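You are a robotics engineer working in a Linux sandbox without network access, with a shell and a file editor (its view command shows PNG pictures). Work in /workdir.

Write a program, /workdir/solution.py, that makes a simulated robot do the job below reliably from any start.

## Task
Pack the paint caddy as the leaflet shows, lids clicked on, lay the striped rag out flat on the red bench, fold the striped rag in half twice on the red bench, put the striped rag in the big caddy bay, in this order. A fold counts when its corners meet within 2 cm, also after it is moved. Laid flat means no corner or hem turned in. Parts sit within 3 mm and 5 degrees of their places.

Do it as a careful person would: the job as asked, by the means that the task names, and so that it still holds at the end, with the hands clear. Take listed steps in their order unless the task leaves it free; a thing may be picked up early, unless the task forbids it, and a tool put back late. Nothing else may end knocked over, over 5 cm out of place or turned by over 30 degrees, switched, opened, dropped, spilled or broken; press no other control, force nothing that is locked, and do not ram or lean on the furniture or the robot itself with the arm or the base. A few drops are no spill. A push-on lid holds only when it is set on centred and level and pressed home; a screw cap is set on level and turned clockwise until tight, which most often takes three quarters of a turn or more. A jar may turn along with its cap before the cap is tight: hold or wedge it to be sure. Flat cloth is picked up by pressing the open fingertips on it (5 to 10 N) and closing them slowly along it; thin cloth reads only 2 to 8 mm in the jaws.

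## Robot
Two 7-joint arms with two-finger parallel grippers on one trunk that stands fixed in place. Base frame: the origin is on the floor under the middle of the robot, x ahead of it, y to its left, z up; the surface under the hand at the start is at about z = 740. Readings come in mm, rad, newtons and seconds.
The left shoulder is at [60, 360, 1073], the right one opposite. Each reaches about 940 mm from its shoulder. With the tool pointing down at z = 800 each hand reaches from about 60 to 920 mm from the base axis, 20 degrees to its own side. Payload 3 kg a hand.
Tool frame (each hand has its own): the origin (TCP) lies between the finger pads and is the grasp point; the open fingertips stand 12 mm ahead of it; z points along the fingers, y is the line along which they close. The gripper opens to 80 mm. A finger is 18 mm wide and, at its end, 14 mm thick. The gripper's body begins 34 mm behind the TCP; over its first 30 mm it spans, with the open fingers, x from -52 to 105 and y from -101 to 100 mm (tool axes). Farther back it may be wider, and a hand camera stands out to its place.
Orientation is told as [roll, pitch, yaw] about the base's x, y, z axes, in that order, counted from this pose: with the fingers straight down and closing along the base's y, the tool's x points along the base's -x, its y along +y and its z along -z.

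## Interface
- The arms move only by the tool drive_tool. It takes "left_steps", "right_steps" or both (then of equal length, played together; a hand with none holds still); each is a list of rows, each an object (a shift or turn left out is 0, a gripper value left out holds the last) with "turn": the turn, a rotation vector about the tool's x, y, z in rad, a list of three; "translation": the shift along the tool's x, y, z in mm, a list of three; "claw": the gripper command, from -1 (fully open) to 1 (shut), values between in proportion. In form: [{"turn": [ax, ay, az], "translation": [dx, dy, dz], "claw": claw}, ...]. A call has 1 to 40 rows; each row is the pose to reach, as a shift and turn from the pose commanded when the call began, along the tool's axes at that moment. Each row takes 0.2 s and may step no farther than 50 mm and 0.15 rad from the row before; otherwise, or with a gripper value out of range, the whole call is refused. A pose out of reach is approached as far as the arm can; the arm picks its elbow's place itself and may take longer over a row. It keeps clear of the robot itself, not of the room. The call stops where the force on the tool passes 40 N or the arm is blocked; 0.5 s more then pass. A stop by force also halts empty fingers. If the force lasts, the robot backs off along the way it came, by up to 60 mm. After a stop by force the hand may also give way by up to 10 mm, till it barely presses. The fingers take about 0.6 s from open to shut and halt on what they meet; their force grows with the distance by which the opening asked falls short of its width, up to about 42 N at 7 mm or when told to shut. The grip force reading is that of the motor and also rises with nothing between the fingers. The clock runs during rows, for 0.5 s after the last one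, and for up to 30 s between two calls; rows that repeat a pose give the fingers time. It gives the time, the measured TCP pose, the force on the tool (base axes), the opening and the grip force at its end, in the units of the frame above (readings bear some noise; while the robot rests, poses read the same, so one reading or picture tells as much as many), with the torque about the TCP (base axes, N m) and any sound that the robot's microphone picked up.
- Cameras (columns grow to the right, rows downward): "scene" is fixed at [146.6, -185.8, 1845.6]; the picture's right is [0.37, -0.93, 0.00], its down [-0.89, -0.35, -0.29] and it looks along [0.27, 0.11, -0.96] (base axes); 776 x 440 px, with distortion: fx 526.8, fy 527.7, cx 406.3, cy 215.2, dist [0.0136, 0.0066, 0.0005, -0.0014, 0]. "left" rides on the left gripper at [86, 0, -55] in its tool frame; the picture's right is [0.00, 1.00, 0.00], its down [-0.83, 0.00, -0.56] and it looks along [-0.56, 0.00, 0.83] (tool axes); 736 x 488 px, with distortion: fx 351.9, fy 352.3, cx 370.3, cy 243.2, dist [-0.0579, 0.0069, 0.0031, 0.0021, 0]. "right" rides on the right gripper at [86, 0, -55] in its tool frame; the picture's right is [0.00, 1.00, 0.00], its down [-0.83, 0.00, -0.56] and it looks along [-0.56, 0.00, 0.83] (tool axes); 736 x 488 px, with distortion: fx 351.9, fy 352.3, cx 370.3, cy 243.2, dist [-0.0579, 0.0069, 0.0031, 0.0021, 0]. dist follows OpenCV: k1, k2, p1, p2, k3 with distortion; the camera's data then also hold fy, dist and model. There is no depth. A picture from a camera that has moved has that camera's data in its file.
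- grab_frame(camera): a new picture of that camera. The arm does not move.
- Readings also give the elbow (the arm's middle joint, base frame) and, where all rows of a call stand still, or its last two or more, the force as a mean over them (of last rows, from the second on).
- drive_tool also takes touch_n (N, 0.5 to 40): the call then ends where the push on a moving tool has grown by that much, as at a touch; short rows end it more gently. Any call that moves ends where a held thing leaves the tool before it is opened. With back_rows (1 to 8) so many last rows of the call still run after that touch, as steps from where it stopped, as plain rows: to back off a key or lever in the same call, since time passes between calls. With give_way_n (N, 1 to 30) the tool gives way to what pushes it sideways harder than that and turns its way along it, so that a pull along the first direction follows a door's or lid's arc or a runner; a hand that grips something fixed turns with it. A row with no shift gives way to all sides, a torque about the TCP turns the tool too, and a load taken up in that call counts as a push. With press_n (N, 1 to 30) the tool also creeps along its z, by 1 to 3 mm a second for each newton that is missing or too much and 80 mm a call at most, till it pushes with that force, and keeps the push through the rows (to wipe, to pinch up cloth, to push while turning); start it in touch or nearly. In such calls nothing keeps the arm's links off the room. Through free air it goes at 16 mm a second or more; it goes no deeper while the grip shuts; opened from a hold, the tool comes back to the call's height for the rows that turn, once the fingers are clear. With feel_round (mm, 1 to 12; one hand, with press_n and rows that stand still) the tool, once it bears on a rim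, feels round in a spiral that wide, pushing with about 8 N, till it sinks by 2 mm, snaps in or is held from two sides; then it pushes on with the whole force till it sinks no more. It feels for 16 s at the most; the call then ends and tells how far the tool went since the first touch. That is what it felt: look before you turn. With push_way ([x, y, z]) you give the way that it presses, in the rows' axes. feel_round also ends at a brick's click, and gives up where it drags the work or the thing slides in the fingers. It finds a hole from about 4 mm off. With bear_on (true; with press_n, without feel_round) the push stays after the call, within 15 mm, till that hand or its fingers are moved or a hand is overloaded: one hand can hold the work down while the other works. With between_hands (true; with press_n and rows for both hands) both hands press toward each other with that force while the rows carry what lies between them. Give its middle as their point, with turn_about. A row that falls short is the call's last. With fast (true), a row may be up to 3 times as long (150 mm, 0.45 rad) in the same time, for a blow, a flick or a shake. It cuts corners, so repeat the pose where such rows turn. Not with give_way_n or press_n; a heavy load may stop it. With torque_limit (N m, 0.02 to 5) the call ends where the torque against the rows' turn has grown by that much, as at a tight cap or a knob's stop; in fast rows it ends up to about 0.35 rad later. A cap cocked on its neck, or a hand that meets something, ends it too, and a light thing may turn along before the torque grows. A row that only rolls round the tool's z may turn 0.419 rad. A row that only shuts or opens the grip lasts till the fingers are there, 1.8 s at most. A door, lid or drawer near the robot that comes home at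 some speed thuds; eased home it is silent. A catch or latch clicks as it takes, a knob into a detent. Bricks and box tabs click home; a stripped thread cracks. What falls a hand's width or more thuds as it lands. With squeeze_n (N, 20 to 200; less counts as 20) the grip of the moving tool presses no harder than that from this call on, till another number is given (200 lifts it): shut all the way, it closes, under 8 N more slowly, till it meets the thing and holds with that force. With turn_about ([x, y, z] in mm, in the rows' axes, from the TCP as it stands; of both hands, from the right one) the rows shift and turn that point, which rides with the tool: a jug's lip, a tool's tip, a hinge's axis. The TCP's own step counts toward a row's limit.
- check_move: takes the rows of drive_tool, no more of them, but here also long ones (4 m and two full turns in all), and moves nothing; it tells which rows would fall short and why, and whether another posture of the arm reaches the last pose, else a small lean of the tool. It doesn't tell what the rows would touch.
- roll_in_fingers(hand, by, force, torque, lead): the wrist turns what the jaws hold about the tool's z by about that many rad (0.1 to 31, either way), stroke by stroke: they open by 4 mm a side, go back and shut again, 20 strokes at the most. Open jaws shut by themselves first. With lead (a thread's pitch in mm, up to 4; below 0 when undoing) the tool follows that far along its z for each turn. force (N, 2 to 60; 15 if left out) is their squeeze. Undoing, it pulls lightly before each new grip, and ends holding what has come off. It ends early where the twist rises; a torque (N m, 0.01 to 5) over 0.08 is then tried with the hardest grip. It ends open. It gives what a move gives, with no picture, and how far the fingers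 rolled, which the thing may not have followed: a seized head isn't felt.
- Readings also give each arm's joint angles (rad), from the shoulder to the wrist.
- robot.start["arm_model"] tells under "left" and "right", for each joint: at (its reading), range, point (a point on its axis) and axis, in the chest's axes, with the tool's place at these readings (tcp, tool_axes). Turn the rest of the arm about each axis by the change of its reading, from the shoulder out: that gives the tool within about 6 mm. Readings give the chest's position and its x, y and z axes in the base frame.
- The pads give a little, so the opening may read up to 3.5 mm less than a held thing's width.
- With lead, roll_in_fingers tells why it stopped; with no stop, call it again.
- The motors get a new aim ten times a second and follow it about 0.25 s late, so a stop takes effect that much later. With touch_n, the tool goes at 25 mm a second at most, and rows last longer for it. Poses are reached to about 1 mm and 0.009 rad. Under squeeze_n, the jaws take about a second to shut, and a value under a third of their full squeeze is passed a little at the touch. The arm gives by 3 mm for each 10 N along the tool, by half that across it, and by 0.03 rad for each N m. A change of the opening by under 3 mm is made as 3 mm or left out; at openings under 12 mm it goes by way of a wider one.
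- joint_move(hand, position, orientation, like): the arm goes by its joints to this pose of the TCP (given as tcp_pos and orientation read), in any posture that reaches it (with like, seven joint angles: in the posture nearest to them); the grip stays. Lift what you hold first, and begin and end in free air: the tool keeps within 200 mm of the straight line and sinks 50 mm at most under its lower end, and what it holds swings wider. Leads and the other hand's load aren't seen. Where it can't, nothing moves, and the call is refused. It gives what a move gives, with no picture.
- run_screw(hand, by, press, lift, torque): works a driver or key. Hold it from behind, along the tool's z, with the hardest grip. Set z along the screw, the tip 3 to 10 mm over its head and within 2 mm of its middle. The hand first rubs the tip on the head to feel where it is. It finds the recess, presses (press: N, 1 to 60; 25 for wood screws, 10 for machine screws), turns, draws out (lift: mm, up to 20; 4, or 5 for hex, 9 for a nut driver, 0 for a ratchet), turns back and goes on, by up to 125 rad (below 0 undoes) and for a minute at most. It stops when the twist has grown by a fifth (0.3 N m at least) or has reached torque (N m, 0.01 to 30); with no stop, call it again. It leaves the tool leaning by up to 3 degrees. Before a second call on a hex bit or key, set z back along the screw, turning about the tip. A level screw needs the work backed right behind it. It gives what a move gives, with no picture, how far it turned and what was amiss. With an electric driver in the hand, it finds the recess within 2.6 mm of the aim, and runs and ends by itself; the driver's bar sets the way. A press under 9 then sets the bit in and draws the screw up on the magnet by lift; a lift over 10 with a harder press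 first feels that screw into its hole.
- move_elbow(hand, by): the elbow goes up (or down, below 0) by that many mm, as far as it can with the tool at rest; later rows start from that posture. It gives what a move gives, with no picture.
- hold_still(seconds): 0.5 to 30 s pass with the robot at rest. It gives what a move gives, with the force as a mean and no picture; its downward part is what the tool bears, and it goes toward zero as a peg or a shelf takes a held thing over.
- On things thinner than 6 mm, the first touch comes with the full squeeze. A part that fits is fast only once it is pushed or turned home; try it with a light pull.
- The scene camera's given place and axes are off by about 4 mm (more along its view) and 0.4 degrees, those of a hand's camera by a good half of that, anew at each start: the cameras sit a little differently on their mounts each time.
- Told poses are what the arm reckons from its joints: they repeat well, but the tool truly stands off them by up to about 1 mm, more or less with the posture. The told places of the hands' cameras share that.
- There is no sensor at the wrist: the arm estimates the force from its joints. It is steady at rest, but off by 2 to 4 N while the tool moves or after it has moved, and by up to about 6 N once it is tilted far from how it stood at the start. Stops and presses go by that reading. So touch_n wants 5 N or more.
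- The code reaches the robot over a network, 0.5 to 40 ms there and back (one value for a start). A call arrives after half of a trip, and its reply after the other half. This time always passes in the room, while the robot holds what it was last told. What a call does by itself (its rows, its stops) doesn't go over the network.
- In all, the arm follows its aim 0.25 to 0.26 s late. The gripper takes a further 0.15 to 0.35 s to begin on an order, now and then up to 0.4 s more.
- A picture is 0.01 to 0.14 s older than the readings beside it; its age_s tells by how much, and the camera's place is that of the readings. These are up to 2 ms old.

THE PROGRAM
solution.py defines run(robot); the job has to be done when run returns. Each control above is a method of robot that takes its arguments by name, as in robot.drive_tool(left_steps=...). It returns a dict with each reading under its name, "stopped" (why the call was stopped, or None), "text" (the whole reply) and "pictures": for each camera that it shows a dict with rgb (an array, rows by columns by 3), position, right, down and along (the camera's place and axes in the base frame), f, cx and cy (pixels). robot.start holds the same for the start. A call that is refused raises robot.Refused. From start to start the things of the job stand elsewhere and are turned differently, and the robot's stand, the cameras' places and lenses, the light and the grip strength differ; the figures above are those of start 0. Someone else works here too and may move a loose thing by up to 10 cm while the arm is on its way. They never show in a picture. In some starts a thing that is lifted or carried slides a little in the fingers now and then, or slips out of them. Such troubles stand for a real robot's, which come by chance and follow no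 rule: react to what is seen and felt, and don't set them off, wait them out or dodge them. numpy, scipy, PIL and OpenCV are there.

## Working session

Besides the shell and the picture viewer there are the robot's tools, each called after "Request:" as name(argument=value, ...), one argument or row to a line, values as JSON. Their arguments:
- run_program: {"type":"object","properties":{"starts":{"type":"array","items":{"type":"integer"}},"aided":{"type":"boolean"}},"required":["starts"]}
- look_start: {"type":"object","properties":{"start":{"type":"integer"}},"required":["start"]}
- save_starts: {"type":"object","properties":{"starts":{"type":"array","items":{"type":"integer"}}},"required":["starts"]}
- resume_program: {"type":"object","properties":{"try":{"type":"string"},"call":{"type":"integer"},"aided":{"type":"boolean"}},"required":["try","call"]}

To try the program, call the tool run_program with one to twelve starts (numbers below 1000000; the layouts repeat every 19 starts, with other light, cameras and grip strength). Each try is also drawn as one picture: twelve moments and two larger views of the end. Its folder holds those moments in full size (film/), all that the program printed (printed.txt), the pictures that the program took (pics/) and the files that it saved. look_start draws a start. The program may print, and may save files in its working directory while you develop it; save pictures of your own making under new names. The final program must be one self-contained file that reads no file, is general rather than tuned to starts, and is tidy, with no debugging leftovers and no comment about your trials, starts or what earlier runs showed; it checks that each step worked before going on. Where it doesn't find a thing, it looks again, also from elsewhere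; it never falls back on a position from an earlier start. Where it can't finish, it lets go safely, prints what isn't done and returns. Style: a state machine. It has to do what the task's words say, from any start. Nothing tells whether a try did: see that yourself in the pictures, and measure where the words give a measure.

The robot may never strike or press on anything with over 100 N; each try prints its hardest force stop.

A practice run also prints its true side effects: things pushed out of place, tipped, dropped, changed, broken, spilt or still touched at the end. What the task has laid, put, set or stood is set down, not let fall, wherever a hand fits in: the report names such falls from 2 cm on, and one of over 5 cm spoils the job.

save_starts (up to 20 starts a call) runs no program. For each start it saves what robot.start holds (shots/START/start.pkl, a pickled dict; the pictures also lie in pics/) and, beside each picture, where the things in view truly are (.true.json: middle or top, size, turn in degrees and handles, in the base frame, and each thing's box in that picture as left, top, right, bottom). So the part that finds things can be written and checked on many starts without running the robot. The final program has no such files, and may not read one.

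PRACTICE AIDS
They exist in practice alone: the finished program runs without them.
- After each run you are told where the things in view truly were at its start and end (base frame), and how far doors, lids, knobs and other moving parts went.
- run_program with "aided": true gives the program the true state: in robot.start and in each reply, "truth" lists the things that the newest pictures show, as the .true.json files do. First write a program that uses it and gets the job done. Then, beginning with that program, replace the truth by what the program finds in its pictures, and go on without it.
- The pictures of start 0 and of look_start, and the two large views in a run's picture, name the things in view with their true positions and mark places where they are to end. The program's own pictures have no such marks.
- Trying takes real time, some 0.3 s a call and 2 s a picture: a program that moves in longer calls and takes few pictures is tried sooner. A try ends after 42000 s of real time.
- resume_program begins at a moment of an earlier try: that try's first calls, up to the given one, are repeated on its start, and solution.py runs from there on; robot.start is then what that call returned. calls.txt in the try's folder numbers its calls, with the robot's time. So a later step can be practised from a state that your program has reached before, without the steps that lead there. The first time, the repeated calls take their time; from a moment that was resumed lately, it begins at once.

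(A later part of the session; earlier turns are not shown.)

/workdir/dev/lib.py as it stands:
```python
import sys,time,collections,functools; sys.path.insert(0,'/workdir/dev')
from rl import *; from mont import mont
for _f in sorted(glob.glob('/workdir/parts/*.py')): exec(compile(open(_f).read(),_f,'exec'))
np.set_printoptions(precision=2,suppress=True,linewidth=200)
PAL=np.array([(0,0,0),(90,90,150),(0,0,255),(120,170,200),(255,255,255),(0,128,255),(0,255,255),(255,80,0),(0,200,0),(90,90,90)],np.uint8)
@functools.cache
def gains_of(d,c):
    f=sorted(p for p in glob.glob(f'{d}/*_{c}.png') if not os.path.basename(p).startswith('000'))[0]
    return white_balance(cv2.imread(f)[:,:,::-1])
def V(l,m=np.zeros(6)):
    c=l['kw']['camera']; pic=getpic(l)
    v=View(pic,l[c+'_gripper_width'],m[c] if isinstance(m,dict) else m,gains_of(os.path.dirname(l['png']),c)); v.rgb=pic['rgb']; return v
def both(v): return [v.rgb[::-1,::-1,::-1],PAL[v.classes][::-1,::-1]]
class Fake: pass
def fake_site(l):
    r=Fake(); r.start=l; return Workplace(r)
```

```bash
cd /workdir; sed -n 330,600p parts/40_pack.py; cat dev/e6.py dev/x7.py dev/v033.py dev/spy.py dev/build.sh
```

```text
    def check_grip(self):
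        if not self.holding():
            raise Setback(f"the {title(self.name)} is not in the fingers")

    def see_load(self, view):
        """Note from a picture how a pot or lid sits in the fingers; it may have slid."""
        self.check_grip()
        place, axes = self.arms.pose(self.hand)
        thing = self.load.carried(place, axes)
        if thing.kind == "brush":
            return thing
        freedoms = shifts(1, *axes.T) + turns(0.02, axes[:, 1])
        seen, agreement = thing.snapped(view, freedoms)
        if agreement < 0.7 or norm(seen.middle - thing.middle) > 6:
            steps = shifts(4, axes[:, 0], axes[:, 2], view.axes[2]) + turns(0.1, axes[:, 1])
            likeness = Likeness([view], thing, 72, 1.5)
            guesses = [likeness.fit(thing.moved(slide * axes[:, 2], np.zeros(3)), steps, 3)[0] for slide in (0, 10, 20)]
            guesses += [thing.moved(*np.split(sign * 1.5 * step, 2)) for step in steps for sign in (-1, 1)]
            seen, agreement = max([(seen, agreement)] + [guess.snapped(view, freedoms) for guess in guesses],
                                  key=lambda fit: fit[1] + likeness.quality(fit[0]))
        level, level_agreement = thing.snapped(view, shifts(1, *LEVEL))
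        if level_agreement > agreement - 0.08:
            seen, agreement = level, level_agreement
        if agreement > 0.45:
            self.load = seen.held(place, axes)
        return self.load.carried(place, axes)

    def release(self, rise):
        place = self.arms.aim[self.hand][0]
        self.arms.jaws([self.hand], [min(self.arms.width(self.hand) + (8 if self.name[0] == "brush" else 20), JAW)])
        self.load = None
        self.arms.move(self.hand, place + UP * rise)

    def resting_poses(self):
        """Free places on the bench, the best first, where the held thing can be put for its next grip."""
        site, hand, load = self.site, self.hand, self.load
        grid, kind = site.grid, load.kind
        free = site.bare.copy()
        if hand == "left":
            seen = site.look("right").classes_at(grid.level(BENCH_Z))
            in_sight = ndimage.distance_transform_edt(ndimage.binary_closing(np.isin(seen, BARE))) * grid.cell
        else:
            in_sight = np.zeros(free.shape)
        for thing in site.things.values():
            free[tuple(np.round((thing.outline()[:, :2] - grid.origin) / grid.cell).astype(int).T)] = False
        room = ndimage.distance_transform_edt(free & (site.beside_caddy(grid.xy) > 6)) * grid.cell
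        spans = {h: stretch(h, grid.level(BENCH_Z + 20)) for h in HANDS}
        merit = np.minimum(room, 140 if kind == "brush" else 77) + 0.4 * np.minimum(in_sight, 40) - 0.05 * abs(spans["right"] - 450)
        for _, place, _ in self.tried:
            merit -= 30 * (np.linalg.norm(grid.xy - place[:2], axis=2) < 50)
        merit[(room < 42) | (spans[hand] > WRIST_FAR + 30) | (site.beside_leaflet(grid.xy) < 110)] = -np.inf
        upright = load.axes[2, 2] < -0.7
        while merit.max() > -np.inf:
            xy = grid.xy[np.unravel_index(merit.argmax(), merit.shape)]
            merit[np.linalg.norm(grid.xy - xy, axis=2) < 25] = -np.inf
            for yaw in (0.0, -0.6, 0.6, -1.2, 1.2, -1.8, 1.8, -2.4, 2.4, 3.1):
                if upright:
                    height = BRUSH_THICK if kind == "brush" else SIZES[kind][1]
                    place, axes = tool_for(load, at(xy, BENCH_Z + height / 2), yaw)
                else:
                    axis = unit(at(attitude(yaw) @ load.axes[:, 2], 0))
                    place, axes = tool_for(load, at(xy, BENCH_Z + SIZES[kind][0]), yaw, axis)
                thing = load.carried(place, axes)
                if not (in_reach(hand, place, axes, 10) and in_reach(hand, place + 90 * UP, axes)
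                        and grid.read(room, thing.outline()).min() > 10
                        and clearance(place, axes, OPEN_WIDTH[kind], site.obstacles()) > 6):
                    continue
                if upright:
                    if xy[1] < 250 and self.best_grip("right", thing, self.leans_at_goal(thing.name), 25):
                        yield place, axes
                    if kind != "brush":
                        break
                elif any(stretch(h, thing.middle) < 520 and thing.axes[:2, 2] @ unit(xy - SHOULDER[h][:2]) > 0.85
                         and self.best_grip(h, thing, (-0.55,), 25) for h in HANDS):
                    yield place, axes

    def set_down(self):
        """Put the held thing on the bench, where it can be gripped as its place in the caddy needs."""
        site, arms, hand = self.site, self.arms, self.hand
        for place, axes in self.resting_poses():
            self.tried.append((hand, place, axes))
            aim = self.load.carried(place, axes)
            site.go(hand, place + 34 * UP, axes, self.load)
            self.see_load(site.look(hand))
            place, axes = tool_for(self.load, aim.middle, bearing(axes[:, 1]) - math.pi / 2, aim.axes[:, 2])
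            above = arms.aim[hand][0]
            touched = arms.travel({hand: [(above, axes), (at(above, place[2] - 12), axes)]}, speed=15, touch_n=6)
            if touched and arms.place(hand)[2] < place[2] + 5 * len(self.tried) ** 2:
                self.tried.pop()
                site.things[self.name] = aim
                self.release(aim.outline()[:, 2].max() + 15 + TIP - arms.place(hand)[2])
                return State.PICK
            raise Setback(f"the {title(self.name)} did not come to rest on the bench")
        raise Setback(f"there is no room to set the {title(self.name)} down")

    # -- putting things in their places

    def bring_over(self, rise, offset=(0, 0)):
        """Hold the thing this high over its place, as a close picture shows both; gives the pose that seats it."""
        site, arms = self.site, self.arms

        def seat():
            goal = site.goal(self.name)
            skew = bearing(FINGERS_DOWN @ self.load.axes[:, 0]) if self.name[0] == "brush" else 0.0
            return tool_for(self.load, goal.middle + goal.axes @ at(offset, 0), site.caddy[2] - skew)

        unmoved = False
        for _ in range(4):
            place, axes = seat()
            if norm((place - arms.aim["right"][0])[:2]) > 8:
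                site.go("right", place + UP * rise, axes, self.load)
            else:
                arms.travel({"right": [(at(arms.aim["right"][0], place[2] + rise), axes), (place + UP * rise, axes)]})
            view = site.look("right")
            if site.confirm_caddy(view, self.see_load(view)) or unmoved:
                return seat()
            unmoved = self.find_caddy_again() < 2.5
        raise Setback("the caddy is not where it had been seen")

    def find_caddy_again(self):
        """Rise over the big bay to see the whole caddy; tells how far it has moved."""
        site, before = self.site, self.site.caddy
        place = at(placed(before, (-20, 70)), BENCH_Z + 330)
        place[0] = np.clip(place[0] + 40, 450, 640)
        self.arms.travel({"right": self.arms.route("right", place, self.arms.aim["right"][1], BENCH_Z + 170)})
        view = site.look("right")
        if self.load:
            view.hide(self.load.carried(*self.arms.pose("right")).outline())
        for name in site.packed:
            view.hide(site.goal(name).outline())
        pose, score = find_pattern([view], CADDY_PATTERN, CADDY_TOP, before, 160)
        if score < 0.3:
            raise Setback("the caddy is not to be seen")
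        pose = fit_edges(view, pose, CADDY_EDGES)[0]
        moved = norm((pose - before) * (1, 1, 150))
        if moved > 2.5:
            site.caddy = pose
        return moved

    def lower(self, place, axes, start, touch):
        """Line up over a pose and go down till something is felt; tells how far above the pose that was."""
        arms = self.arms
        for height in (start + 2, start):
            here, aim = arms.place("right"), arms.aim["right"][0]
            if height > start or norm((place - here)[:2]) > 0.7:
                arms.move("right", at(aim + place - here, place[2] + height), axes)
        arms.move("right", at(arms.aim["right"][0], place[2] - 8), touch_n=touch)
        self.check_grip()
        return arms.place("right")[2] - place[2]

    def seat_pot(self):
        for attempt, offset in enumerate(SPIRAL):
            if attempt == 2:
                self.find_caddy_again()
            place, axes = self.bring_over(44, offset)
            if self.lower(place, axes, 35, 8) < 6:
                self.release(60)
                if not self.is_in_place(self.site.look("right"), self.name):
                    self.doubtful.add(self.name)
                    raise Setback(f"the {title(self.name)} does not show in its hole")
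                return self.packed()
        raise Setback(f"the {title(self.name)} does not go into its hole")

    def fit_lid(self):
        arms = self.arms
        arms.heard = ""
        for attempt, offset in enumerate(SPIRAL):
            if attempt == 2:
                self.find_caddy_again()
            place, axes = self.bring_over(24, offset)
            above = self.lower(place, axes, 16, 6)
            if above < -6:
                raise Setback(f"there is no pot under the {title(self.name)}")
            for force in (16, 30) if above < 6.5 else ():
                if not self.clicked():
                    arms.jaws(["right"], [None] * 3, press_n=force)
            if self.clicked():
                state = self.packed()
                self.release(40)
                return state
        raise Setback(f"the {title(self.name)} does not click on")

    def clicked(self):
        return "snap" in self.arms.heard or "click" in self.arms.heard

    def lay_brush(self):
        """The fingers are wider than the slot, so they let go with their tips at its rim."""
        place, axes = self.bring_over(38)
        rim = CADDY_TOP + 0.5 - lowest_of_hand(place, axes, GRIP_WIDTH["brush"])
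        self.lower(place + UP * (rim + 8), axes, 2, 6)
        self.release(50)
        return State.TRIM_BRUSH

    def trim_brush(self):
        """Measure how the brush lies in its slot, and slide it to its place under a fingertip."""
        site, arms = self.site, self.arms
        site.things.pop(self.name, None)
        self.doubtful.add(self.name)
        for _ in range(6):
            goal = site.goal(self.name)
            view = site.look_at("right", goal.middle + goal.axes @ (25, 15, 0), 270, attitude(site.caddy[2], 0.5))
            if not site.confirm_caddy(view):
                self.find_caddy_again()
                continue
            pose, score = match_pattern([view], BRUSH_PATTERN, goal.middle[2] + 6, goal.middle, 36,
                                        site.caddy[2] + np.radians(np.arange(-8, 8.1, 0.5)), 1.0)
            pose, _, agreement = fit_edges(view, pose, BRUSH_EDGES + [0, 0, goal.middle[2], 0, 0])
            off, skew = within(site.caddy, pose[:2]) - SLOT_MIDDLE, wrap(pose[2] - site.caddy[2])
            if score < 0.6 or agreement < 0.4 or abs(off[1]) > 9:
                raise Setback("the brush does not lie in its slot")
            if norm(off) < 1.9 and abs(skew) < math.radians(2.5):
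                return self.packed()
            lengthwise = abs(off[0]) > max(abs(off[1]), 40 * abs(skew))
            spot = 42.0 if lengthwise or abs(off[1] + 42 * skew) > 0.6 * abs(off[1] - 68 * skew) else -68.0
            shift = goal.axes @ ((-off[0], 0, 0) if lengthwise else (0, -off[1] - spot * skew, 0))
            axes = attitude(site.caddy[2], self.leans_at_goal(("lid", "green" if spot < 0 else "yellow"))[0])
            place = at(placed(pose, (spot, 0)), CADDY_TOP) - TIP * axes[:, 2]
            site.go("right", place + 14 * UP, axes, opening=0)
            arms.move("right", place - 8 * UP, touch_n=5)
            arms.move("right", arms.aim["right"][0] + shift + 0.4 * unit(shift), speed=10, press_n=5)
            arms.move("right", arms.aim["right"][0] + 50 * UP)
        raise Setback("the brush does not come to its place")

    def is_in_place(self, view, name):
        goal = self.site.goal(name)
        seen, agreement = goal.snapped(view, shifts(1, *LEVEL), CADDY_TOP + 2)
        return agreement > 0.35 and norm(seen.middle - goal.middle) < 3.5

    def packed(self):
        self.site.packed.add(self.name)
        self.site.things.pop(self.name, None)
        self.doubtful.discard(self.name)
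        self.tried.clear()
        return State.CHOOSE

    def check_caddy(self):
        site = self.site
        view = site.look_at("right", at(placed(site.caddy, (30, -60)), CADDY_TOP), 340, attitude(site.caddy[2], 0.45))
        if not site.confirm_caddy(view):
            raise Setback("the caddy has moved")
        amiss = {("lid", paint) for paint in PAINTS if not self.is_in_place(view, ("lid", paint))}
        if amiss:
            raise Setback("not seen in place: " + ", ".join(map(title, amiss)))
        return State.READ_RAG

    def recover(self):
        """After a setback: put down what is still held, else rise clear and look at everything anew."""
        if self.holding():
            self.arms.move(self.hand, self.arms.aim[self.hand][0] + 25 * UP)
            return State.SET_DOWN
        if self.load is not None:
            self.doubtful.add(self.name)
            self.load = None
        self.site.retreat()
        return State.SURVEY

    def let_go(self):
        """Lower what is still held till it rests on something, and open the fingers."""
        if self.holding():
            self.arms.move(self.hand, at(self.arms.aim[self.hand][0], BENCH_Z), touch_n=6)
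            self.release(70)

# ---- dev hooks
_TAB = np.array([[531.0, 46.0], [640.0, 79.0], [627.0, 158.0], [654.0, 35.0], [681.0, 46.0], [681.0, 96.0], [631.0, 196.0], [688.0, 162.0], [731.0, 196.0], [631.0, 46.0], [581.0, 96.0], [581.0, 46.0], [616.0, -42.0], [669.0, 177.0], [631.0, 46.0], [731.0, 196.0], [699.0, 20.0], [679.0, 84.0], [632.0, 85.0]])
_ch = Folder.check_hold
def _check_hold(self):
    for h in self.site.busy: self.site.robot.grab_frame(camera=h)
    _ch(self)
Folder.check_hold = _check_hold
def _true(f, tag, frame=None):
    t = f.site.robot.truth.get('striped rag')
    if t:
        c = np.array(t['own_corners'], float)
        if frame is not None: c = within(frame, c)
        d = c[:, None] - c
        print('TRUE', tag, c.round().astype(int).tolist(), 'xy', round(np.linalg.norm(d[..., :2], axis=2).max()), '3d', round(np.linalg.norm(d, axis=2).max()), t['lies_open'], t['top_z'])
_ne = Folder.is_neat
def _is_neat(self):
    r = _ne(self); o = self.outline
    print('QUAD', self.folds, r, side_lengths(self.corners).round().tolist(), o.gaps(self.corners).round().tolist(), round(o.area / side_lengths(self.corners).mean(axis=1).prod(), 3))
    if r or self.folds: _true(self, self.folds)
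    return r
Folder.is_neat = _is_neat
_rs = run_states
CAP = 5200
def run_states(robot, steps, state):
    def wrap_(k, f):
        def g():
            print('==', k.name, getattr(f.__self__, 'name', ''), round(_tm.time() - robot.t0))
            if _tm.time() - robot.t0 > CAP and k.name not in ('READ_RAG', 'CHECK_BAY', 'STOW_RAG'): raise RuntimeError('cap')
            return f()
        return g
    if State.READ_RAG in steps: variant(robot)
    else: robot.layout = int(np.linalg.norm(_TAB - robot.truth['striped rag']['centre'][:2], axis=1).argmin()) if 'striped rag' in robot.truth else 0
    return _rs(robot, {k: wrap_(k, f) for k, f in steps.items()}, state)
def variant(robot): pass

def T(site, tag, frame=None, cam='scene'):
    if cam: site.robot.grab_frame(camera=cam)
    t = site.robot.truth['striped rag']; c = np.array(t['own_corners'], float)
    if frame is not None: c = within(frame, c)
    print('RAG', tag, (c - (0, 0, 740)).round().astype(int).tolist(), t['lies_open'], t['top_z'] - 740, 'w', [site.arms.width(h) for h in HANDS], '#', site.robot.n)
    return c
_fa = Folder.find_again
def _find_again(self, frame, guess, reach):
    l = _fa(self, frame, guess, reach); self.last = l
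    print('RAG refound', ((l - guess) * (1, 1, 57.3)).round(1).tolist()); T(self.site, 'mid', l, None)
    return l
Folder.find_again = _find_again
_lh = Folder.let_hem_go
def _lgo(self, way):
    fr = getattr(self, 'last', None)
    T(self.site, 'over', fr, None)
    if fr is not None: print('RAG hands', [(within(fr, self.arms.place(h)) - (0, 0, 740)).round().tolist() for h in HANDS])
    _lh(self, way)
    T(self.site, 'gone', fr, 'left'); self.site.robot.grab_frame(camera='right')
Folder.let_hem_go = _lgo
_sh = Folder.stroke_hem
def _stroke(self, *a):
    _sh(self, *a); T(self.site, 'stroked', subframe(self.last, -a[-1], 0), 'left'); self.site.robot.grab_frame(camera='right'); self.last = None
Folder.stroke_hem = _stroke
_pt = Folder.pull_taut
def _pull(self, slack):
    fr = between(self.arms.aim['right'][0], self.arms.aim['left'][0]); T(self.site, f"lifted {norm(self.arms.aim['right'][0] - self.arms.aim['left'][0]) / 2:.0f}", fr, 'left')
    r = _pt(self, slack); T(self.site, f'taut {r:.0f}', fr, 'left'); self.site.robot.grab_frame(camera='right')
    return r
Folder.pull_taut = _pull
def go_on(f, state, n):
    steps = dict(FOLD_ONCE=f.fold_over, FOLD_TWICE=f.fold_over)
    for _ in range(n):
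        print('==', state.name, round(_tm.time() - f.site.robot.t0), '#', f.site.robot.n)
        if state in (State.DONE, State.HANG_RAG): break
        state = (steps.get(state.name) or getattr(f, state.name.lower()))()
_lb = Folder.left_behind
def _left(self, source):
    r = _lb(self, source); T(self.site, f'behind {r}', source, 'right')
    return r
Folder.left_behind = _left
_pi = Folder.pinch
def _pinch(self, poses, opening, anchor=(0, 0), check=True):
    _pi(self, poses, opening, anchor, check)
    if not check:
        for h in HANDS: self.site.robot.grab_frame(camera=h)
Folder.pinch = _pinch

CAP = 4300
_ne3 = Folder.is_neat
def closeups(f, hand, z):
    c = f.corners[0] if False else np.array(f.site.robot.truth['striped rag']['own_corners'])[:, :2].mean(axis=0)
    for pitch, roll in ((0.6, 0.0), (0.3, 0.25)):
        f.site.look_at(hand, at(c, z), 200, attitude(0.0, pitch, roll))
    print('RAG closeup #', f.site.robot.n)
def _neat3(self):
    r = _ne3(self)
    if self.folds == 2:
        c = np.array(self.site.robot.truth['striped rag']['own_corners'], float)
        return np.ptp(c, axis=0).max() < 45
    return r
Folder.is_neat = _neat3
_fp = fold_path
def variant(robot):
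    global STOW_HOLD, STOW_OPENING, STOW_TILT, fold_path
    k = [0, 1, 2, 3, 5, 7, 9, 10, 12, 14, 16, 18]
    k = k.index(robot.layout) if robot.layout in k else 0
    STOW_HOLD, STOW_OPENING, STOW_TILT = ((30., 44., .09), (18., 32., .11), (48., 60., .07))[k % 3]
    STOW_PATH[-1] = (STOW_HOLD - 18, 774, -0.3)
    STOW_PATH[-2] = (STOW_HOLD + 30, 790, -0.25)
    if k % 2:
        fold_path = lambda half: _fp(half) if half > 180 else _fp(half)[:3] + [(60, BENCH_Z + 60, 0.4), (23, BENCH_Z + 53, 0.68)]
    print('RAG variant', robot.layout, 'hold', STOW_HOLD, 'high', k % 2)
_tr = Folder.turn_rag
def _turn(self):
    if not getattr(self, 'mocked', 0):
        if not getattr(self, 'seen', 0): self.seen = 1; closeups(self, 'left', 745)
        goal = subframe(self.site.caddy, 0, STOW_PATH[0][0] + 90 + 75, -math.pi / 2)
        self.slide("left", BENCH_Z, subframe(between(*self.corners[1:3]), -RAG_SHORT / 4 - 3, 0), goal)
        self.spot, self.yaw = goal[:2], goal[2]
        return State.READ_RAG
    return _tr(self)
Folder.turn_rag = _turn
_st = Folder.stow_rag
def _stow(self):
    site, arms = self.site, self.arms
    fr = subframe(site.caddy, 0, 0, -math.pi / 2)
    frame = subframe(between(self.corners[1], self.corners[2]), 0, 0, math.pi / 2)
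    if abs(wrap(frame[2] - site.caddy[2])) > 0.15 or abs(within(site.caddy, frame[:2])[0]) > 25:
        return State.TURN_RAG
    T(site, 'staged', fr, None)
    if not getattr(self, 'mocked', 0):
        self.mocked = 1
        site.go('right', at(frame, 900), attitude())
        self.take_crease(frame); T(site, 'mockpinch', fr, None)
        x, y, _ = within(site.caddy, arms.aim['right'][0])
        path = [(0, 762, 0), (15, 790, -.25), (35, 815, -.45), (55, 790, -.25), (75, 774, -.3)]
        self.follow([shifted(alone("right", r), site.caddy, (x, y - d, z)) for d, z, r in path[:3]], speed=70)
        T(site, 'mockup', fr, 'right')
        self.follow([shifted(alone("right", r), site.caddy, (x, y - d, z)) for d, z, r in path[3:]], speed=70)
        T(site, 'mockdown', fr, 'right')
        onward = at(heading(site.caddy[2] - math.pi / 2), 0)
        arms.move("right", arms.aim["right"][0] + 4 * onward - 9 * UP)
        self.let_go(20, [3 * onward + 15 * UP, 10 * onward + 50 * UP])
        T(site, 'mockgone', fr, 'right')
        self.spot = placed(site.caddy, (x, y - 75 + 73 - STOW_HOLD))
        return State.READ_RAG
    r = _st(self)
    T(site, 'bay', fr, 'right'); closeups(self, 'right', 750)
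    return r
Folder.stow_rag = _stow

import pickle as _pk, time as _tm
class Spy:
    def __init__(s, robot):
        s._r = robot; s.start = robot.start; s.Refused = robot.Refused; s.n = 0; s.log = []; s.truth = {}; s.t0=_tm.time()
        s._note(robot.start)
    def _note(s, r):
        for t in r.get('truth') or []: s.truth[t['name']] = t
    def __getattr__(s, name):
        def call(**kw):
            t = _tm.time()
            try: r = getattr(s._r, name)(**kw)
            except s.Refused as e:
                print('  REFUSED', name, e); raise
            s.n += 1; s._note(r)
            d = {k: v for k, v in r.items() if k != 'pictures'}
            d['call'] = name; d['kw'] = kw; d['n'] = s.n
            d['cams'] = {c: {k: v for k, v in p.items() if k != 'rgb'} for c, p in (r.get('pictures') or {}).items()}
            with open('log.pkl', 'ab') as f: _pk.dump(d, f)
            if name in ('drive_tool', 'joint_move', 'hold_still', 'move_elbow'):
                hs = [h for h in ('left', 'right') if h + '_steps' in kw or kw.get('hand') == h] or ['left', 'right']
                known = ('time', 'left_', 'right_', 'chest', 'left joints', 'right joints')
                extra = [l for l in r['text'].split('\n') if not l.startswith(known)]
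                o = {k: v for k, v in kw.items() if not k.endswith('_steps')}
                print(f"  #{s.n} t={r['time']} r={_tm.time()-t:.1f}", *[f"{h[0].upper()}{len(kw.get(h+'_steps',[]))} {r[h+'_tcp_pos']} o{r[h+'_orientation']} F{r[h+'_contact_force']} w{r[h+'_gripper_width']}" for h in hs], o or '', extra or '')
            elif name == 'grab_frame': print(f"  #{s.n} pic {kw['camera']}")
            else: print(f"  #{s.n} {name} {r['text'][:200]}")
            return r
        return call
#!/bin/bash
cd /workdir; cat parts/*.py dev/spy.py "$@" dev/tail.py > solution.py; python3 -c "import ast;ast.parse(open('/workdir/solution.py').read())" && wc -l solution.py
```

```bash
cd /workdir/dev; cat s_f1.py s_fold.py; cat /tmp/q.py 2>/dev/null | head -40; python3 s_f1.py 1 032 033 2>&1 | cut -c1-260 | head -90
```

```text
import sys,glob,re,ast,numpy as np
for run in sys.argv[2:]:
  for d in sorted(glob.glob(f'/workdir/runs/{run}_start*/'),key=lambda d:int(d.split('start')[1][:-1])):
    s=d.split('start')[1][:-1]; st=''; R={}
    for line in open(d+'printed.txt'):
        if line.startswith('=='): st=line.split()[1]
        m=re.match(r'RAG (mid|over|gone|stroked|refound|hands) (\[.*\]\]|\[.*?\])',re.sub(r' w \[.*','',line))
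        if not m: continue
        R[m.group(1)]=np.array(ast.literal_eval(m.group(2)))
        if st=='FOLD_ONCE' and m.group(1)=='mid':
            c=R['mid']; order=np.array([(0 if z<50 else 1) if y<0 else (3 if z<50 else 2) for _,y,z in c]).argsort()
        f=lambda p:'(%3d %4d %2d)'%tuple(p)
        if m.group(1)=='stroked' and st=='FOLD_ONCE' and sys.argv[1]=='1':
            c={k:R[k][order] for k in ('mid','over','gone','stroked')}
            for n,(b,t) in (('near',(0,1)),('far ',(3,2))):
                print(s.rjust(3),n,'bot',f(c['mid'][b]),f(c['stroked'][b]),'| top mid',f(c['mid'][t]),'over',f(c['over'][t]),'gone',f(c['gone'][t]),'strk',f(c['stroked'][t]),'hand',R['hands'][1 if n=='near' else 0].astype(int), R['refound'] if n=='near' else '')
        if m.group(1)=='stroked' and st=='FOLD_TWICE' and sys.argv[1]=='2':
            c={k:R[k][order] for k in ('mid','over','gone','stroked')}
            print(s.rjust(3),'hand',R['hands'][0].astype(int),R['refound'])
            for k in ('over','gone','stroked'): print('     ',k.ljust(8),*map(f,c[k]))
import sys,glob,re,ast,numpy as np
np.set_printoptions(linewidth=200)
for d in sorted(glob.glob(f'/workdir/runs/{sys.argv[1]}_start*/'),key=lambda d:int(d.split('start')[1][:-1])):
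    s=d.split('start')[1][:-1]; st=''; seq=''
    for line in open(d+'printed.txt'):
        if line.startswith('=='):
            st=line.split()[1]; seq+={'HANG_RAG':'h','SPAN_RAG':'n','SPREAD_RAG':'S','SMOOTH_RAG':'m','FOLD_ONCE':'1','FOLD_TWICE':'2','TURN_RAG':'t','CHECK_BAY':'B','RECOVER':'!','CENTRE_RAG':'c','SEARCH':'?'}.get(st,''); t=line.split()[-1]
        if line.startswith('RAG mid'): mid=ast.literal_eval(re.search(r'\[\[.*?\]\]',line).group(0))
        m=re.match(r'RAG (stroked|mock\S*|bay\S*|staged) (\[\[.*?\]\])',line)
        if not m: continue
        c=np.array(ast.literal_eval(m.group(2)))
        if st=='FOLD_ONCE':
            top=np.array(mid)[:,2]>50; out=[]
            for sg in (1,-1):
                k=c[:,1]*sg>0
                try: a,b=c[k&top][0],c[k&~top][0]; out.append(f'dx{a[0]-b[0]:4d} dy{a[1]-b[1]:4d} z{b[2]:3d}{a[2]:3d}')
                except IndexError: out.append('?')
            print(s,'F1 far',out[0],'| near',out[1]); order=np.array([ (0 if not t_ else 1) if y<0 else (3 if not t_ else 2) for t_,y in zip(top,c[:,1])]).argsort()
        else:
            c=c[order]; dd=c[:,None]-c
            print(s,'   ',m.group(1).ljust(22),'x',c[:,0]-c[0,0],'y',c[:,1]-c[0,1],'z',c[:,2],'xy',round(np.linalg.norm(dd[...,:2],axis=2).max()),'3d',round(np.linalg.norm(dd,axis=2).max()))
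        continue
    print(s,'==',seq,t)
import sys; sys.path.insert(0,'/workdir/dev')
from lib import *
def bend(hand,place,axes):
    arm=np.asarray(place,float)-207*axes[:,2]-SHOULDER[hand]; al=arm@axes[:,2]; rad=np.sqrt(max(arm@arm-al**2,0))-88; s=np.hypot(al,rad)
    return np.arctan2(rad,al)-np.arccos(np.clip((47620+s*s)/(785.6*s),-1,1))-.212,s
rows=[]
for d in sorted(glob.glob('/workdir/runs/03[123]_start*')):
    for l in readlog(d):
        if l['call']!='drive_tool': continue
        for h in HANDS:
            if h+'_steps' not in l['kw']: continue
            r,p,y=l[h+'_orientation']; b,s=bend(h,l[h+'_tcp_pos'],attitude(y,p,r)); q=l[h+'_joint angles']
            if b<-0.15: rows.append((round(b,2),round(s),d[-12:],l['n'],h[0],np.round(l[h+'_tcp_pos']).astype(int).tolist(),np.round(l[h+'_orientation'],2).tolist(),round(q[4],2),round(q[5],2),'SHORT' if f'{h} hand out of reach' in l['text'] else ''))
rows.sort(); seen=set()
for r in rows:
    k=(r[2],r[3]//6,r[4])
    if k not in seen or r[-1]: print(*r)
    seen.add(k)
 76 near bot ( -1 -142  1) (  0 -144  1) | top mid (143 -150 107) over ( 31 -144 23) gone (  0 -143 18) strk ( -4 -145 11) hand [  24 -121   33] [15.   3.  -1.2]
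 76 far  bot ( -3  144  5) ( -5  144  1) | top mid (146  137 110) over ( 41  143 30) gone (  1  147 13) strk ( -1  147  3) hand [ 25 113  38] 
 76 near bot (  3 -136 16) ( -1 -154  9) | top mid (130 -135 126) over ( 22 -128 40) gone (-13 -141  6) strk (-21 -140  1) hand [  26 -114   34] [ 9.  -2.   1.6]
 76 far  bot (  0  136  1) ( -2  140  1) | top mid (147  119 122) over ( 34  129 43) gone (-10  128  8) strk (-11  129  4) hand [ 27 106  38] 
 77 near bot (  0 -145 15) ( -6 -153  4) | top mid (145 -134 116) over ( 27 -133 31) gone (-14 -136  9) strk (-17 -139  5) hand [  24 -120   33] [ 5.  11.   1.2]
 77 far  bot (  4  137  3) (  4  137  1) | top mid (158  129 104) over ( 41  131 25) gone (  7  136 22) strk (  0  138 14) hand [ 25 105  35] 
 77 near bot (  0 -142 10) (  1 -146  1) | top mid (151 -146 111) over ( 32 -141 29) gone ( -3 -143 10) strk ( -4 -146  2) hand [  26 -117   36] [11.  12.   0.4]
 77 far  bot (  1  140  1) ( -6  144  1) | top mid (155  129 112) over ( 38  135 38) gone (  0  140 14) strk ( -2  142  3) hand [ 24 112  38] 
 80 near bot (  4 -134 19) (  2 -151  7) | top mid (142 -136 119) over ( 26 -136 36) gone (  8 -142 33) strk ( -2 -148 16) hand [  25 -117   35] [6.  5.  0.4]
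 80 far  bot ( -2  142  1) ( -2  142  1) | top mid (151  130 112) over ( 38  129 33) gone ( 11  136 19) strk (  1  136 13) hand [ 25 107  39] 
 82 near bot (  2 -152  1) (-47 -158  1) | top mid (147 -141 121) over ( 25 -141 35) gone ( 17 -133 32) strk (-27 -140 29) hand [  25 -115   34] [-1.  16.   2.4]
 82 far  bot (  5  140 10) (  4  135  6) | top mid (166  124 108) over ( 39  124 31) gone ( 52  131 11) strk ( 45  119  9) hand [ 25 105  35] 
 82 near bot (  2 -150  2) (  2 -150  1) | top mid (156 -151 114) over ( 43 -150 39) gone (  4 -150 17) strk (  1 -155  8) hand [  25 -116   34] [2.  8.  1.2]
 82 far  bot (  4  147  1) (  2  147  1) | top mid (153  127 111) over ( 36  128 30) gone (  7  131 21) strk ( -1  133 14) hand [ 25 105  35] 
 84 near bot (  3 -154 14) (  4 -154 14) | top mid (161 -156 120) over ( 37 -140 38) gone ( 16 -141 20) strk ( -2 -140 16) hand [  25 -113   36] [22.  14.   0.8]
 84 far  bot (  3  132  9) (  0  135  6) | top mid (160  107 109) over ( 40  123 32) gone (  9  126 20) strk (  5  127 13) hand [ 25 105  38] 
 87 near bot (  3 -152  3) (  3 -152  2) | top mid (160 -151 103) over ( 39 -147 24) gone (  3 -153 18) strk ( -4 -154  8) hand [  23 -118   35] [10.  19.   0.4]
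 87 far  bot (  1  140 10) (  0  142  5) | top mid (154  124 104) over ( 31  128 22) gone ( 23  125 23) strk (  5  131 20) hand [ 23 109  35] 
 90 near bot ( -1 -139 18) ( -1 -145 16) | top mid (153 -128 115) over ( 30 -124 34) gone ( -2 -131 15) strk ( -5 -136  3) hand [  23 -112   35] [14. 15.  0.]
 90 far  bot (  1  136  9) (  0  137  6) | top mid (160  117 107) over ( 39  124 30) gone (  3  128 20) strk ( -3  130 14) hand [ 25 101  34] 
 93 near bot (  4 -153  1) (  4 -154  1) | top mid (148 -158 109) over ( 31 -151 26) gone ( -3 -149 13) strk ( -7 -149  8) hand [  24 -121   34] [12. 11.  0.]
 93 far  bot (  0  136  1) ( -3  136  1) | top mid (144  126 117) over ( 26  133 40) gone ( 10  138 14) strk (  2  142  7) hand [ 26 112  39] 
 95 near bot ( -1 -145  1) ( -3 -144  1) | top mid (140 -153 111) over ( 34 -152 26) gone ( 10 -155 16) strk ( -1 -153  8) hand [  26 -119   35] [8.  4.  0.8]
 95 far  bot ( -1  144 11) ( -1  146  7) | top mid (156  132 110) over ( 45  132 33) gone (  4  138 17) strk (  0  139 12) hand [ 27 102  34] 
 97 near bot (  0 -143  1) ( -4 -145  1) | top mid (138 -113 131) over ( 14 -134 36) gone (  8 -151  4) strk (  4 -154  5) hand [  28 -117   35] [-11.   15.    0.4]
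 97 far  bot (  1  145 10) (  1  148  8) | top mid (158  152 104) over ( 43  136 31) gone ( -8  133 20) strk ( -8  133 19) hand [ 30 101  39] 
 98 near bot (  3 -145  1) (  0 -145  1) | top mid (139 -165 109) over ( 35 -151 27) gone ( 10 -155 19) strk (  1 -155  3) hand [  28 -124   33] [26.  -2.  -1.6]
 98 far  bot (  0  143  1) ( -4  142  1) | top mid (136  114 114) over ( 35  126 31) gone (  9  134 15) strk ( -5  135  2) hand [ 28 103  34] 
100 near bot (  1 -143  1) ( -6 -144  1) | top mid (151 -131 110) over ( 40 -147 28) gone ( 11 -143 21) strk (  3 -145 15) hand [  30 -122   34] [-5. 11.  0.]
100 far  bot (  3  150  3) (  3  151  1) | top mid (158  131 127) over ( 31  117 49) gone ( -8  133  6) strk ( -7  138  6) hand [ 27 101  35] 
102 near bot ( -1 -144  1) (-25 -144  1) | top mid (132 -108 108) over ( 35 -133 21) gone (  8 -135 20) strk ( -5 -141  4) hand [  27 -125   33] [-20.    2.    1.6]
102 far  bot (  1  138 15) (  2  144 12) | top mid (149  159 108) over ( 42  132 28) gone ( -5  132 10) strk ( -9  133  8) hand [ 27 105  34] 
102 near bot (  1 -152  9) ( -2 -152  9) | top mid (151 -131 128) over ( 29 -132 43) gone (  0 -134  5) strk ( -5 -131  3) hand [  27 -122   32] [ 9. 10.  0.]
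102 far  bot (  2  137  3) (-25  140  1) | top mid (152  135 106) over ( 36  134 23) gone (  0  135 14) strk (-26  136 13) hand [ 27 105  34] 
105 near bot (  1 -144  1) (-17 -144  1) | top mid (147 -121 135) over ( 22 -138 47) gone (  5 -157  1) strk ( -3 -159  1) hand [  30 -123   34] [-5.   9.  -0.8]
105 far  bot (  0  141 14) ( -2  144 14) | top mid (149  145 109) over ( 37  130 27) gone (  0  130 14) strk ( -7  130  9) hand [ 27 103  35] 
105 near bot (  1 -140  1) ( -7 -142  1) | top mid (141 -122 130) over ( 14 -137 31) gone (  8 -135  4) strk (  5 -137  4) hand [  25 -123   35] [-5.  10.  -0.4]
105 far  bot ( 27  139 15) ( -4  145 11) | top mid (153  141 107) over ( 42  127 30) gone (-10  127 22) strk (-30  127 10) hand [ 27 106  35] 
107 near bot (  0 -147 11) ( -5 -150  5) | top mid (144 -160 109) over ( 38 -155 28) gone ( 45 -159  8) strk (  5 -156 18) hand [  27 -120   35] [14.   7.   0.8]
107 far  bot (  1  141  1) (  1  141  1) | top mid (152  125 110) over ( 40  130 30) gone ( 53  136  5) strk ( 19  130 21) hand [ 29 101  38] 
109 near bot ( -2 -144  1) (-20 -146  1) | top mid (148 -150 112) over ( 41 -152 33) gone (  8 -156  9) strk (-11 -158  7) hand [  29 -121   34] [7.  3.  0.4]
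109 far  bot (  3  147  4) (  3  147  3) | top mid (150  133 116) over ( 41  130 35) gone (  7  135 20) strk ( -3  137 12) hand [ 29 103  38] 
111 near bot (  3 -149 10) (  2 -151  4) | top mid (152 -134 107) over ( 48 -143 29) gone ( 20 -151 25) strk (  7 -155 17) hand [  30 -123   33] [0. 1. 0.]
111 far  bot (  4  143  1) (  3  143  1) | top mid (137  122 136) over ( 21  112 47) gone ( -6  126 13) strk (-10  122  1) hand [ 28 105  36] 
113 near bot ( -2 -155 11) ( -7 -156  8) | top mid (153 -161 110) over ( 41 -146 26) gone ( 13 -144 41) strk (-25 -149 10) hand [  27 -119   34] [35.  -7.  -2.4]
113 far  bot (  3  140  1) (  3  140  1) | top mid (131   91 135) over ( 25  112 48) gone ( 42  118 15) strk (  3  120 14) hand [ 30 102  38] 
113 near bot (  3 -141  1) (-22 -143  1) | top mid (138 -146 121) over ( 28 -145 36) gone ( 17 -142 33) strk (-29 -142 15) hand [  26 -121   34] [10.  2.  0.]
113 far  bot (  4  150  9) (  2  153  7) | top mid (150  119 108) over ( 48  121 31) gone ( 50  123 14) strk (-14  129 15) hand [ 29 105  38] 
```

```bash
cd /workdir/dev; cat t_dry.py; cat ed.py lib.py rl.py
```

```text
from lib import *
import traceback
def layout(s):
    T={}
    for f in glob.glob(f'/workdir/shots/{s}/pics/*.true.json'):
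        j=json.load(open(f)); j=j if isinstance(j,list) else j.get('things',j)
        T.update({t['name']:t for t in j})
    return T
LF=[(262,235),(232,177),(234,220),(233,207),(188,229),(259,282),(191,151),(245,240),(241,248),(166,132),(193,166),(244,255),(240,297),(216,140),(228,175),(223,160),(223,215),(205,259),(246,254)]
class Bot:
    class Refused(Exception): pass
    def __init__(s):
        s.p={h:PARKING[h] for h in HANDS}; s.w={h:80 for h in HANDS}; s.start=s.read(); s.t=0; s.worst={}; s.state=''
    def read(s,stopped=None):
        r={'stopped':stopped,'text':''}
        for h,(p,a) in s.p.items():
            r[h+'_tcp_pos']=p; r[h+'_orientation']=Rotation.from_matrix(a@FINGERS_DOWN).as_euler('xyz'); r[h+'_gripper_width']=max(s.w[h],3); r[h+'_joint angles']=[0,0,0,0,0,1,0]
        return r
    def drive_tool(s,**kw):
        for h in HANDS:
            p,a=s.p[h]
            for st in kw.get(h+'_steps',[]):
                q,b=p+a@st['translation'],a@turned(st['turn'])
                assert norm(q-s.p[h][0])<=50 and norm(turn_between(b,s.p[h][1]))<=.15
                s.p[h]=q,b
                if 'claw' in st: s.w[h]=(1-st['claw'])*40
                for k,v in (('far',stretch(h,q,b)-700),('near',235-stretch(h,q,b)),('twist',100*(abs(angles(h,q,b)[1])-2.7)),('hit',-clearance(q,b,s.w[h],s.obs))):
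                    if v>0: s.worst[s.state,h,k]=max(s.worst.get((s.state,h,k),0),round(v))
        s.t+=.5+.2*len(kw.get('left_steps') or kw['right_steps'])
        return s.read('the force on the tool' if kw.get('touch_n')==5 else None)
def poly(site,pts,stripe=0.0):
    g=Grid(site.bench,640,2.0); m=cv2.fillPoly(np.zeros(g.xy.shape[:2],np.uint8),[((np.array(pts)-g.origin)/2)[:,::-1].round().astype(np.int32)],1)>0
    return Outline(g,m,(g.xy@heading(stripe+math.pi/2))%48<8,m|~m)
def dry(s,verbose=False):
    T=layout(s); b=Bot(); site=Workplace(b); f=Folder(site)
    xy=lambda t:np.array(t.get('centre',t.get('top')))[:2]
    cad=xy(next(t for n,t in T.items() if n=='paint caddy')); site.caddy=at(cad,0); site.bench=at(cad+(155,275),0)
    site.leaflet=at(cad+LF[s%19]-(0,210),0)
    site.packed=set(PARTS); site.mounts={h:np.zeros(6) for h in HANDS}; b.obs=site.obstacles()
    rag=T['striped rag']; c=np.array(rag['own_corners'])[:,:2]; f.spot=np.array(rag['centre'][:2])
    site.look=lambda h:None; site.find_caddy_from_above=lambda:site.look_at("right", at(placed(site.caddy, BAY_MIDDLE + (50, 0)), CADDY_FLOOR), 330, attitude(site.caddy[2], 0.5))
    cur=[poly(site,[c[2],c[2]-(280,0),c[2]-(300,60),c[2]-(280,120),c[2]-(40,140),c[2]-(0,90)])]; lanes=[]
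    def see(hand,spot,distance):
        site.look_at(hand,at(spot+(0.2*distance,0),740),distance,attitude(0,.5))
        f.outline=cur[0]; return cur[0]
    f.see=see; dr=f.drape; chir=(-1)**(s//19+s)*CH
    def drape(frame,ways,path,size,*a,**k):
        l=dr(frame,ways,path,size,*a,**k); lanes.append(((l-site.caddy)*(1,1,57.3)).round().astype(int).tolist())
        way=-np.sign(within(l,f.spot)[0]); lanes[-1].append(int(way))
        if path is TRAIL_PATH: cur[0]=poly(site,placed(l,[(0,0),(-240,90),(-480,0),(-240,-90)]),l[2]+chir*.6); lanes.pop()
        elif path is SPAN_PATH: cur[0]=poly(site,placed(l,[(0,255),(-way*230,105),(-way*170,0),(-way*230,-105),(0,-255)]),l[2]+math.pi/2+(way*.57 if LONG else -way*.57)); lanes.pop()
        else: d,e=size[0]-28,214; cur[0]=poly(site,placed(l,[(way*18,e),(-way*d,e),(-way*d,-e),(way*18,-e)]),l[2]+math.pi/2)
        return l
    f.drape=drape
    def fa(frame,l,reach):
        d,e=((218,146),(148,109))[f.folds]; cur[0]=poly(site,placed(l,[(0,e),(d,e),(d,-e),(0,-e)])); return l
    f.find_again=fa; f.left_behind=lambda s:False; ne=f.is_neat; f.is_neat=lambda:ne() and f.spreads>=int(os.environ.get('SP',1)); f.fold_once=f.fold_twice=f.fold_over; tu=f.turn_rag
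    def turn():
        r=tu(); cur[0]=poly(site,placed(at(f.spot,f.yaw),QUADRANTS*(74,109))); return r
    f.turn_rag=turn; sh=f.stroke_hem
    def stroke(l,g,i,onward):
        sh(l,g,i,onward); d,e=((218,146),(148,109))[f.folds-1]; cur[0]=poly(site,placed(subframe(l,-onward,0),[(0,e),(d,e),(d,-e),(0,-e)])); lanes[-1].append(round(onward))
    f.stroke_hem=stroke
    pp=f.pinch_pose
    def pinch_pose(hand,spot,yaw,*a):
        r=pp(hand,spot,yaw,*a)
        if not r: print('  nopinch',b.state,hand,spot.round(),[(l,round(stretch(hand,at(spot,PINCH_Z),attitude(yaw,-l))),round(clearance(at(spot,PINCH_Z),attitude(yaw,-l),46,b.obs))) for l in (a[0] if a else (0,.15,-.15,.3,-.3))])
        return r
    f.pinch_pose=pinch_pose
    st=State.READ_RAG; n=0
    try:
        while st is not State.CHECK_BAY and n<22:
            if verbose: print(st.name,None if f.corners is None else f.corners.round().tolist())
            b.state=st.name; n+=1; st=getattr(f,st.name.lower())()
    except Setback as e: print('  SETBACK',b.state,e)
    print(LONG,s,site.bench[:2],n,round(b.t),str(lanes).replace(' ',''),' '.join(f'{k[0][:7]}/{k[1][0]}/{k[2]}={v}' for k,v in b.worst.items()))
import lib; lib.print=lambda *a:None; lib.match_pattern=lambda v,p,z,m,*a:(m,1)
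for LONG,CH in eval(os.environ.get("K","((1,1),(1,-1),(0,1))")):
    for s in map(int,sys.argv[1:] or range(19)): dry(s,'V' in os.environ)
class Ed:
    def __init__(s,f): s.f='/workdir/'+f; s.s=open(s.f).read()
    def rep(s,a,b):
        assert s.s.count(a)==1,(s.s.count(a),a)
        s.s=s.s.replace(a,b); return s
    def cut(s,a,b,new):
        i=s.s.index(a); j=s.s.index(b,i) if b else len(s.s); s.s=s.s[:i]+new+s.s[j:]; return s
    def save(s): open(s.f,'w').write(s.s)
import sys,time,collections,functools; sys.path.insert(0,'/workdir/dev')
from rl import *; from mont import mont
for _f in sorted(glob.glob('/workdir/parts/*.py')): exec(compile(open(_f).read(),_f,'exec'))
np.set_printoptions(precision=2,suppress=True,linewidth=200)
PAL=np.array([(0,0,0),(90,90,150),(0,0,255),(120,170,200),(255,255,255),(0,128,255),(0,255,255),(255,80,0),(0,200,0),(90,90,90)],np.uint8)
@functools.cache
def gains_of(d,c):
    f=sorted(p for p in glob.glob(f'{d}/*_{c}.png') if not os.path.basename(p).startswith('000'))[0]
    return white_balance(cv2.imread(f)[:,:,::-1])
def V(l,m=np.zeros(6)):
    c=l['kw']['camera']; pic=getpic(l)
    v=View(pic,l[c+'_gripper_width'],m[c] if isinstance(m,dict) else m,gains_of(os.path.dirname(l['png']),c)); v.rgb=pic['rgb']; return v
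def both(v): return [v.rgb[::-1,::-1,::-1],PAL[v.classes][::-1,::-1]]
class Fake: pass
def fake_site(l):
    r=Fake(); r.start=l; return Workplace(r)
import pickle,glob,os,sys,json,cv2,numpy as np
def readlog(d):
    L=[]
    with open(d+'/log.pkl','rb') as f:
        while True:
            try: L.append(pickle.load(f))
            except EOFError: break
    prev={}; known={}
    for l in L[::-1]: known.update({t['name']:t for t in l.get('truth') or []})
    for l in L:
        l['fresh']=[t['name'] for t in l.get('truth') or []]
        known.update({t['name']:t for t in l.get('truth') or []}); l['truth']=list(known.values())
    for l in L:
        if 'left_tcp_pos' in l: prev={k:v for k,v in l.items() if k.startswith(('left_','right_','time'))}
        else: l.update(prev)
    pics=sorted([p for p in glob.glob(d+'/pics/*.png') if not os.path.basename(p).startswith('000')],key=lambda p:int(os.path.basename(p).split('_')[0]))
    G=[l for l in L if l['call']=='grab_frame']
    for l,p in zip(G,pics[len(pics)-len(G):] if len(pics)>=len(G) else pics): l['png']=p
    return L
def getpic(l):
    c=l['kw']['camera']; d=dict(l['cams'][c]); d['rgb']=np.ascontiguousarray(cv2.imread(l['png'])[:,:,::-1]); return d
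def tagged(d):
    tags=[l[4:].strip() for l in open(d+'/printed.txt') if l.startswith('PIC')]
    return list(zip(tags,[l for l in readlog(d) if l['call']=='grab_frame']))
def tr(l,n):
    return next((t for t in l.get('truth') or [] if t['name']==n),None)
def states(d):
    """pictures with the state they were taken in"""
    import re
    st={}; cur=''
    for line in open(d+'/printed.txt'):
        if line.startswith('=='): cur=line[3:].strip()
        m=re.match(r'\s+#(\d+) ',line)
        if m: st[int(m.group(1))]=cur
    return [(st.get(l['n'],''),l) for l in readlog(d) if l['call']=='grab_frame']
```

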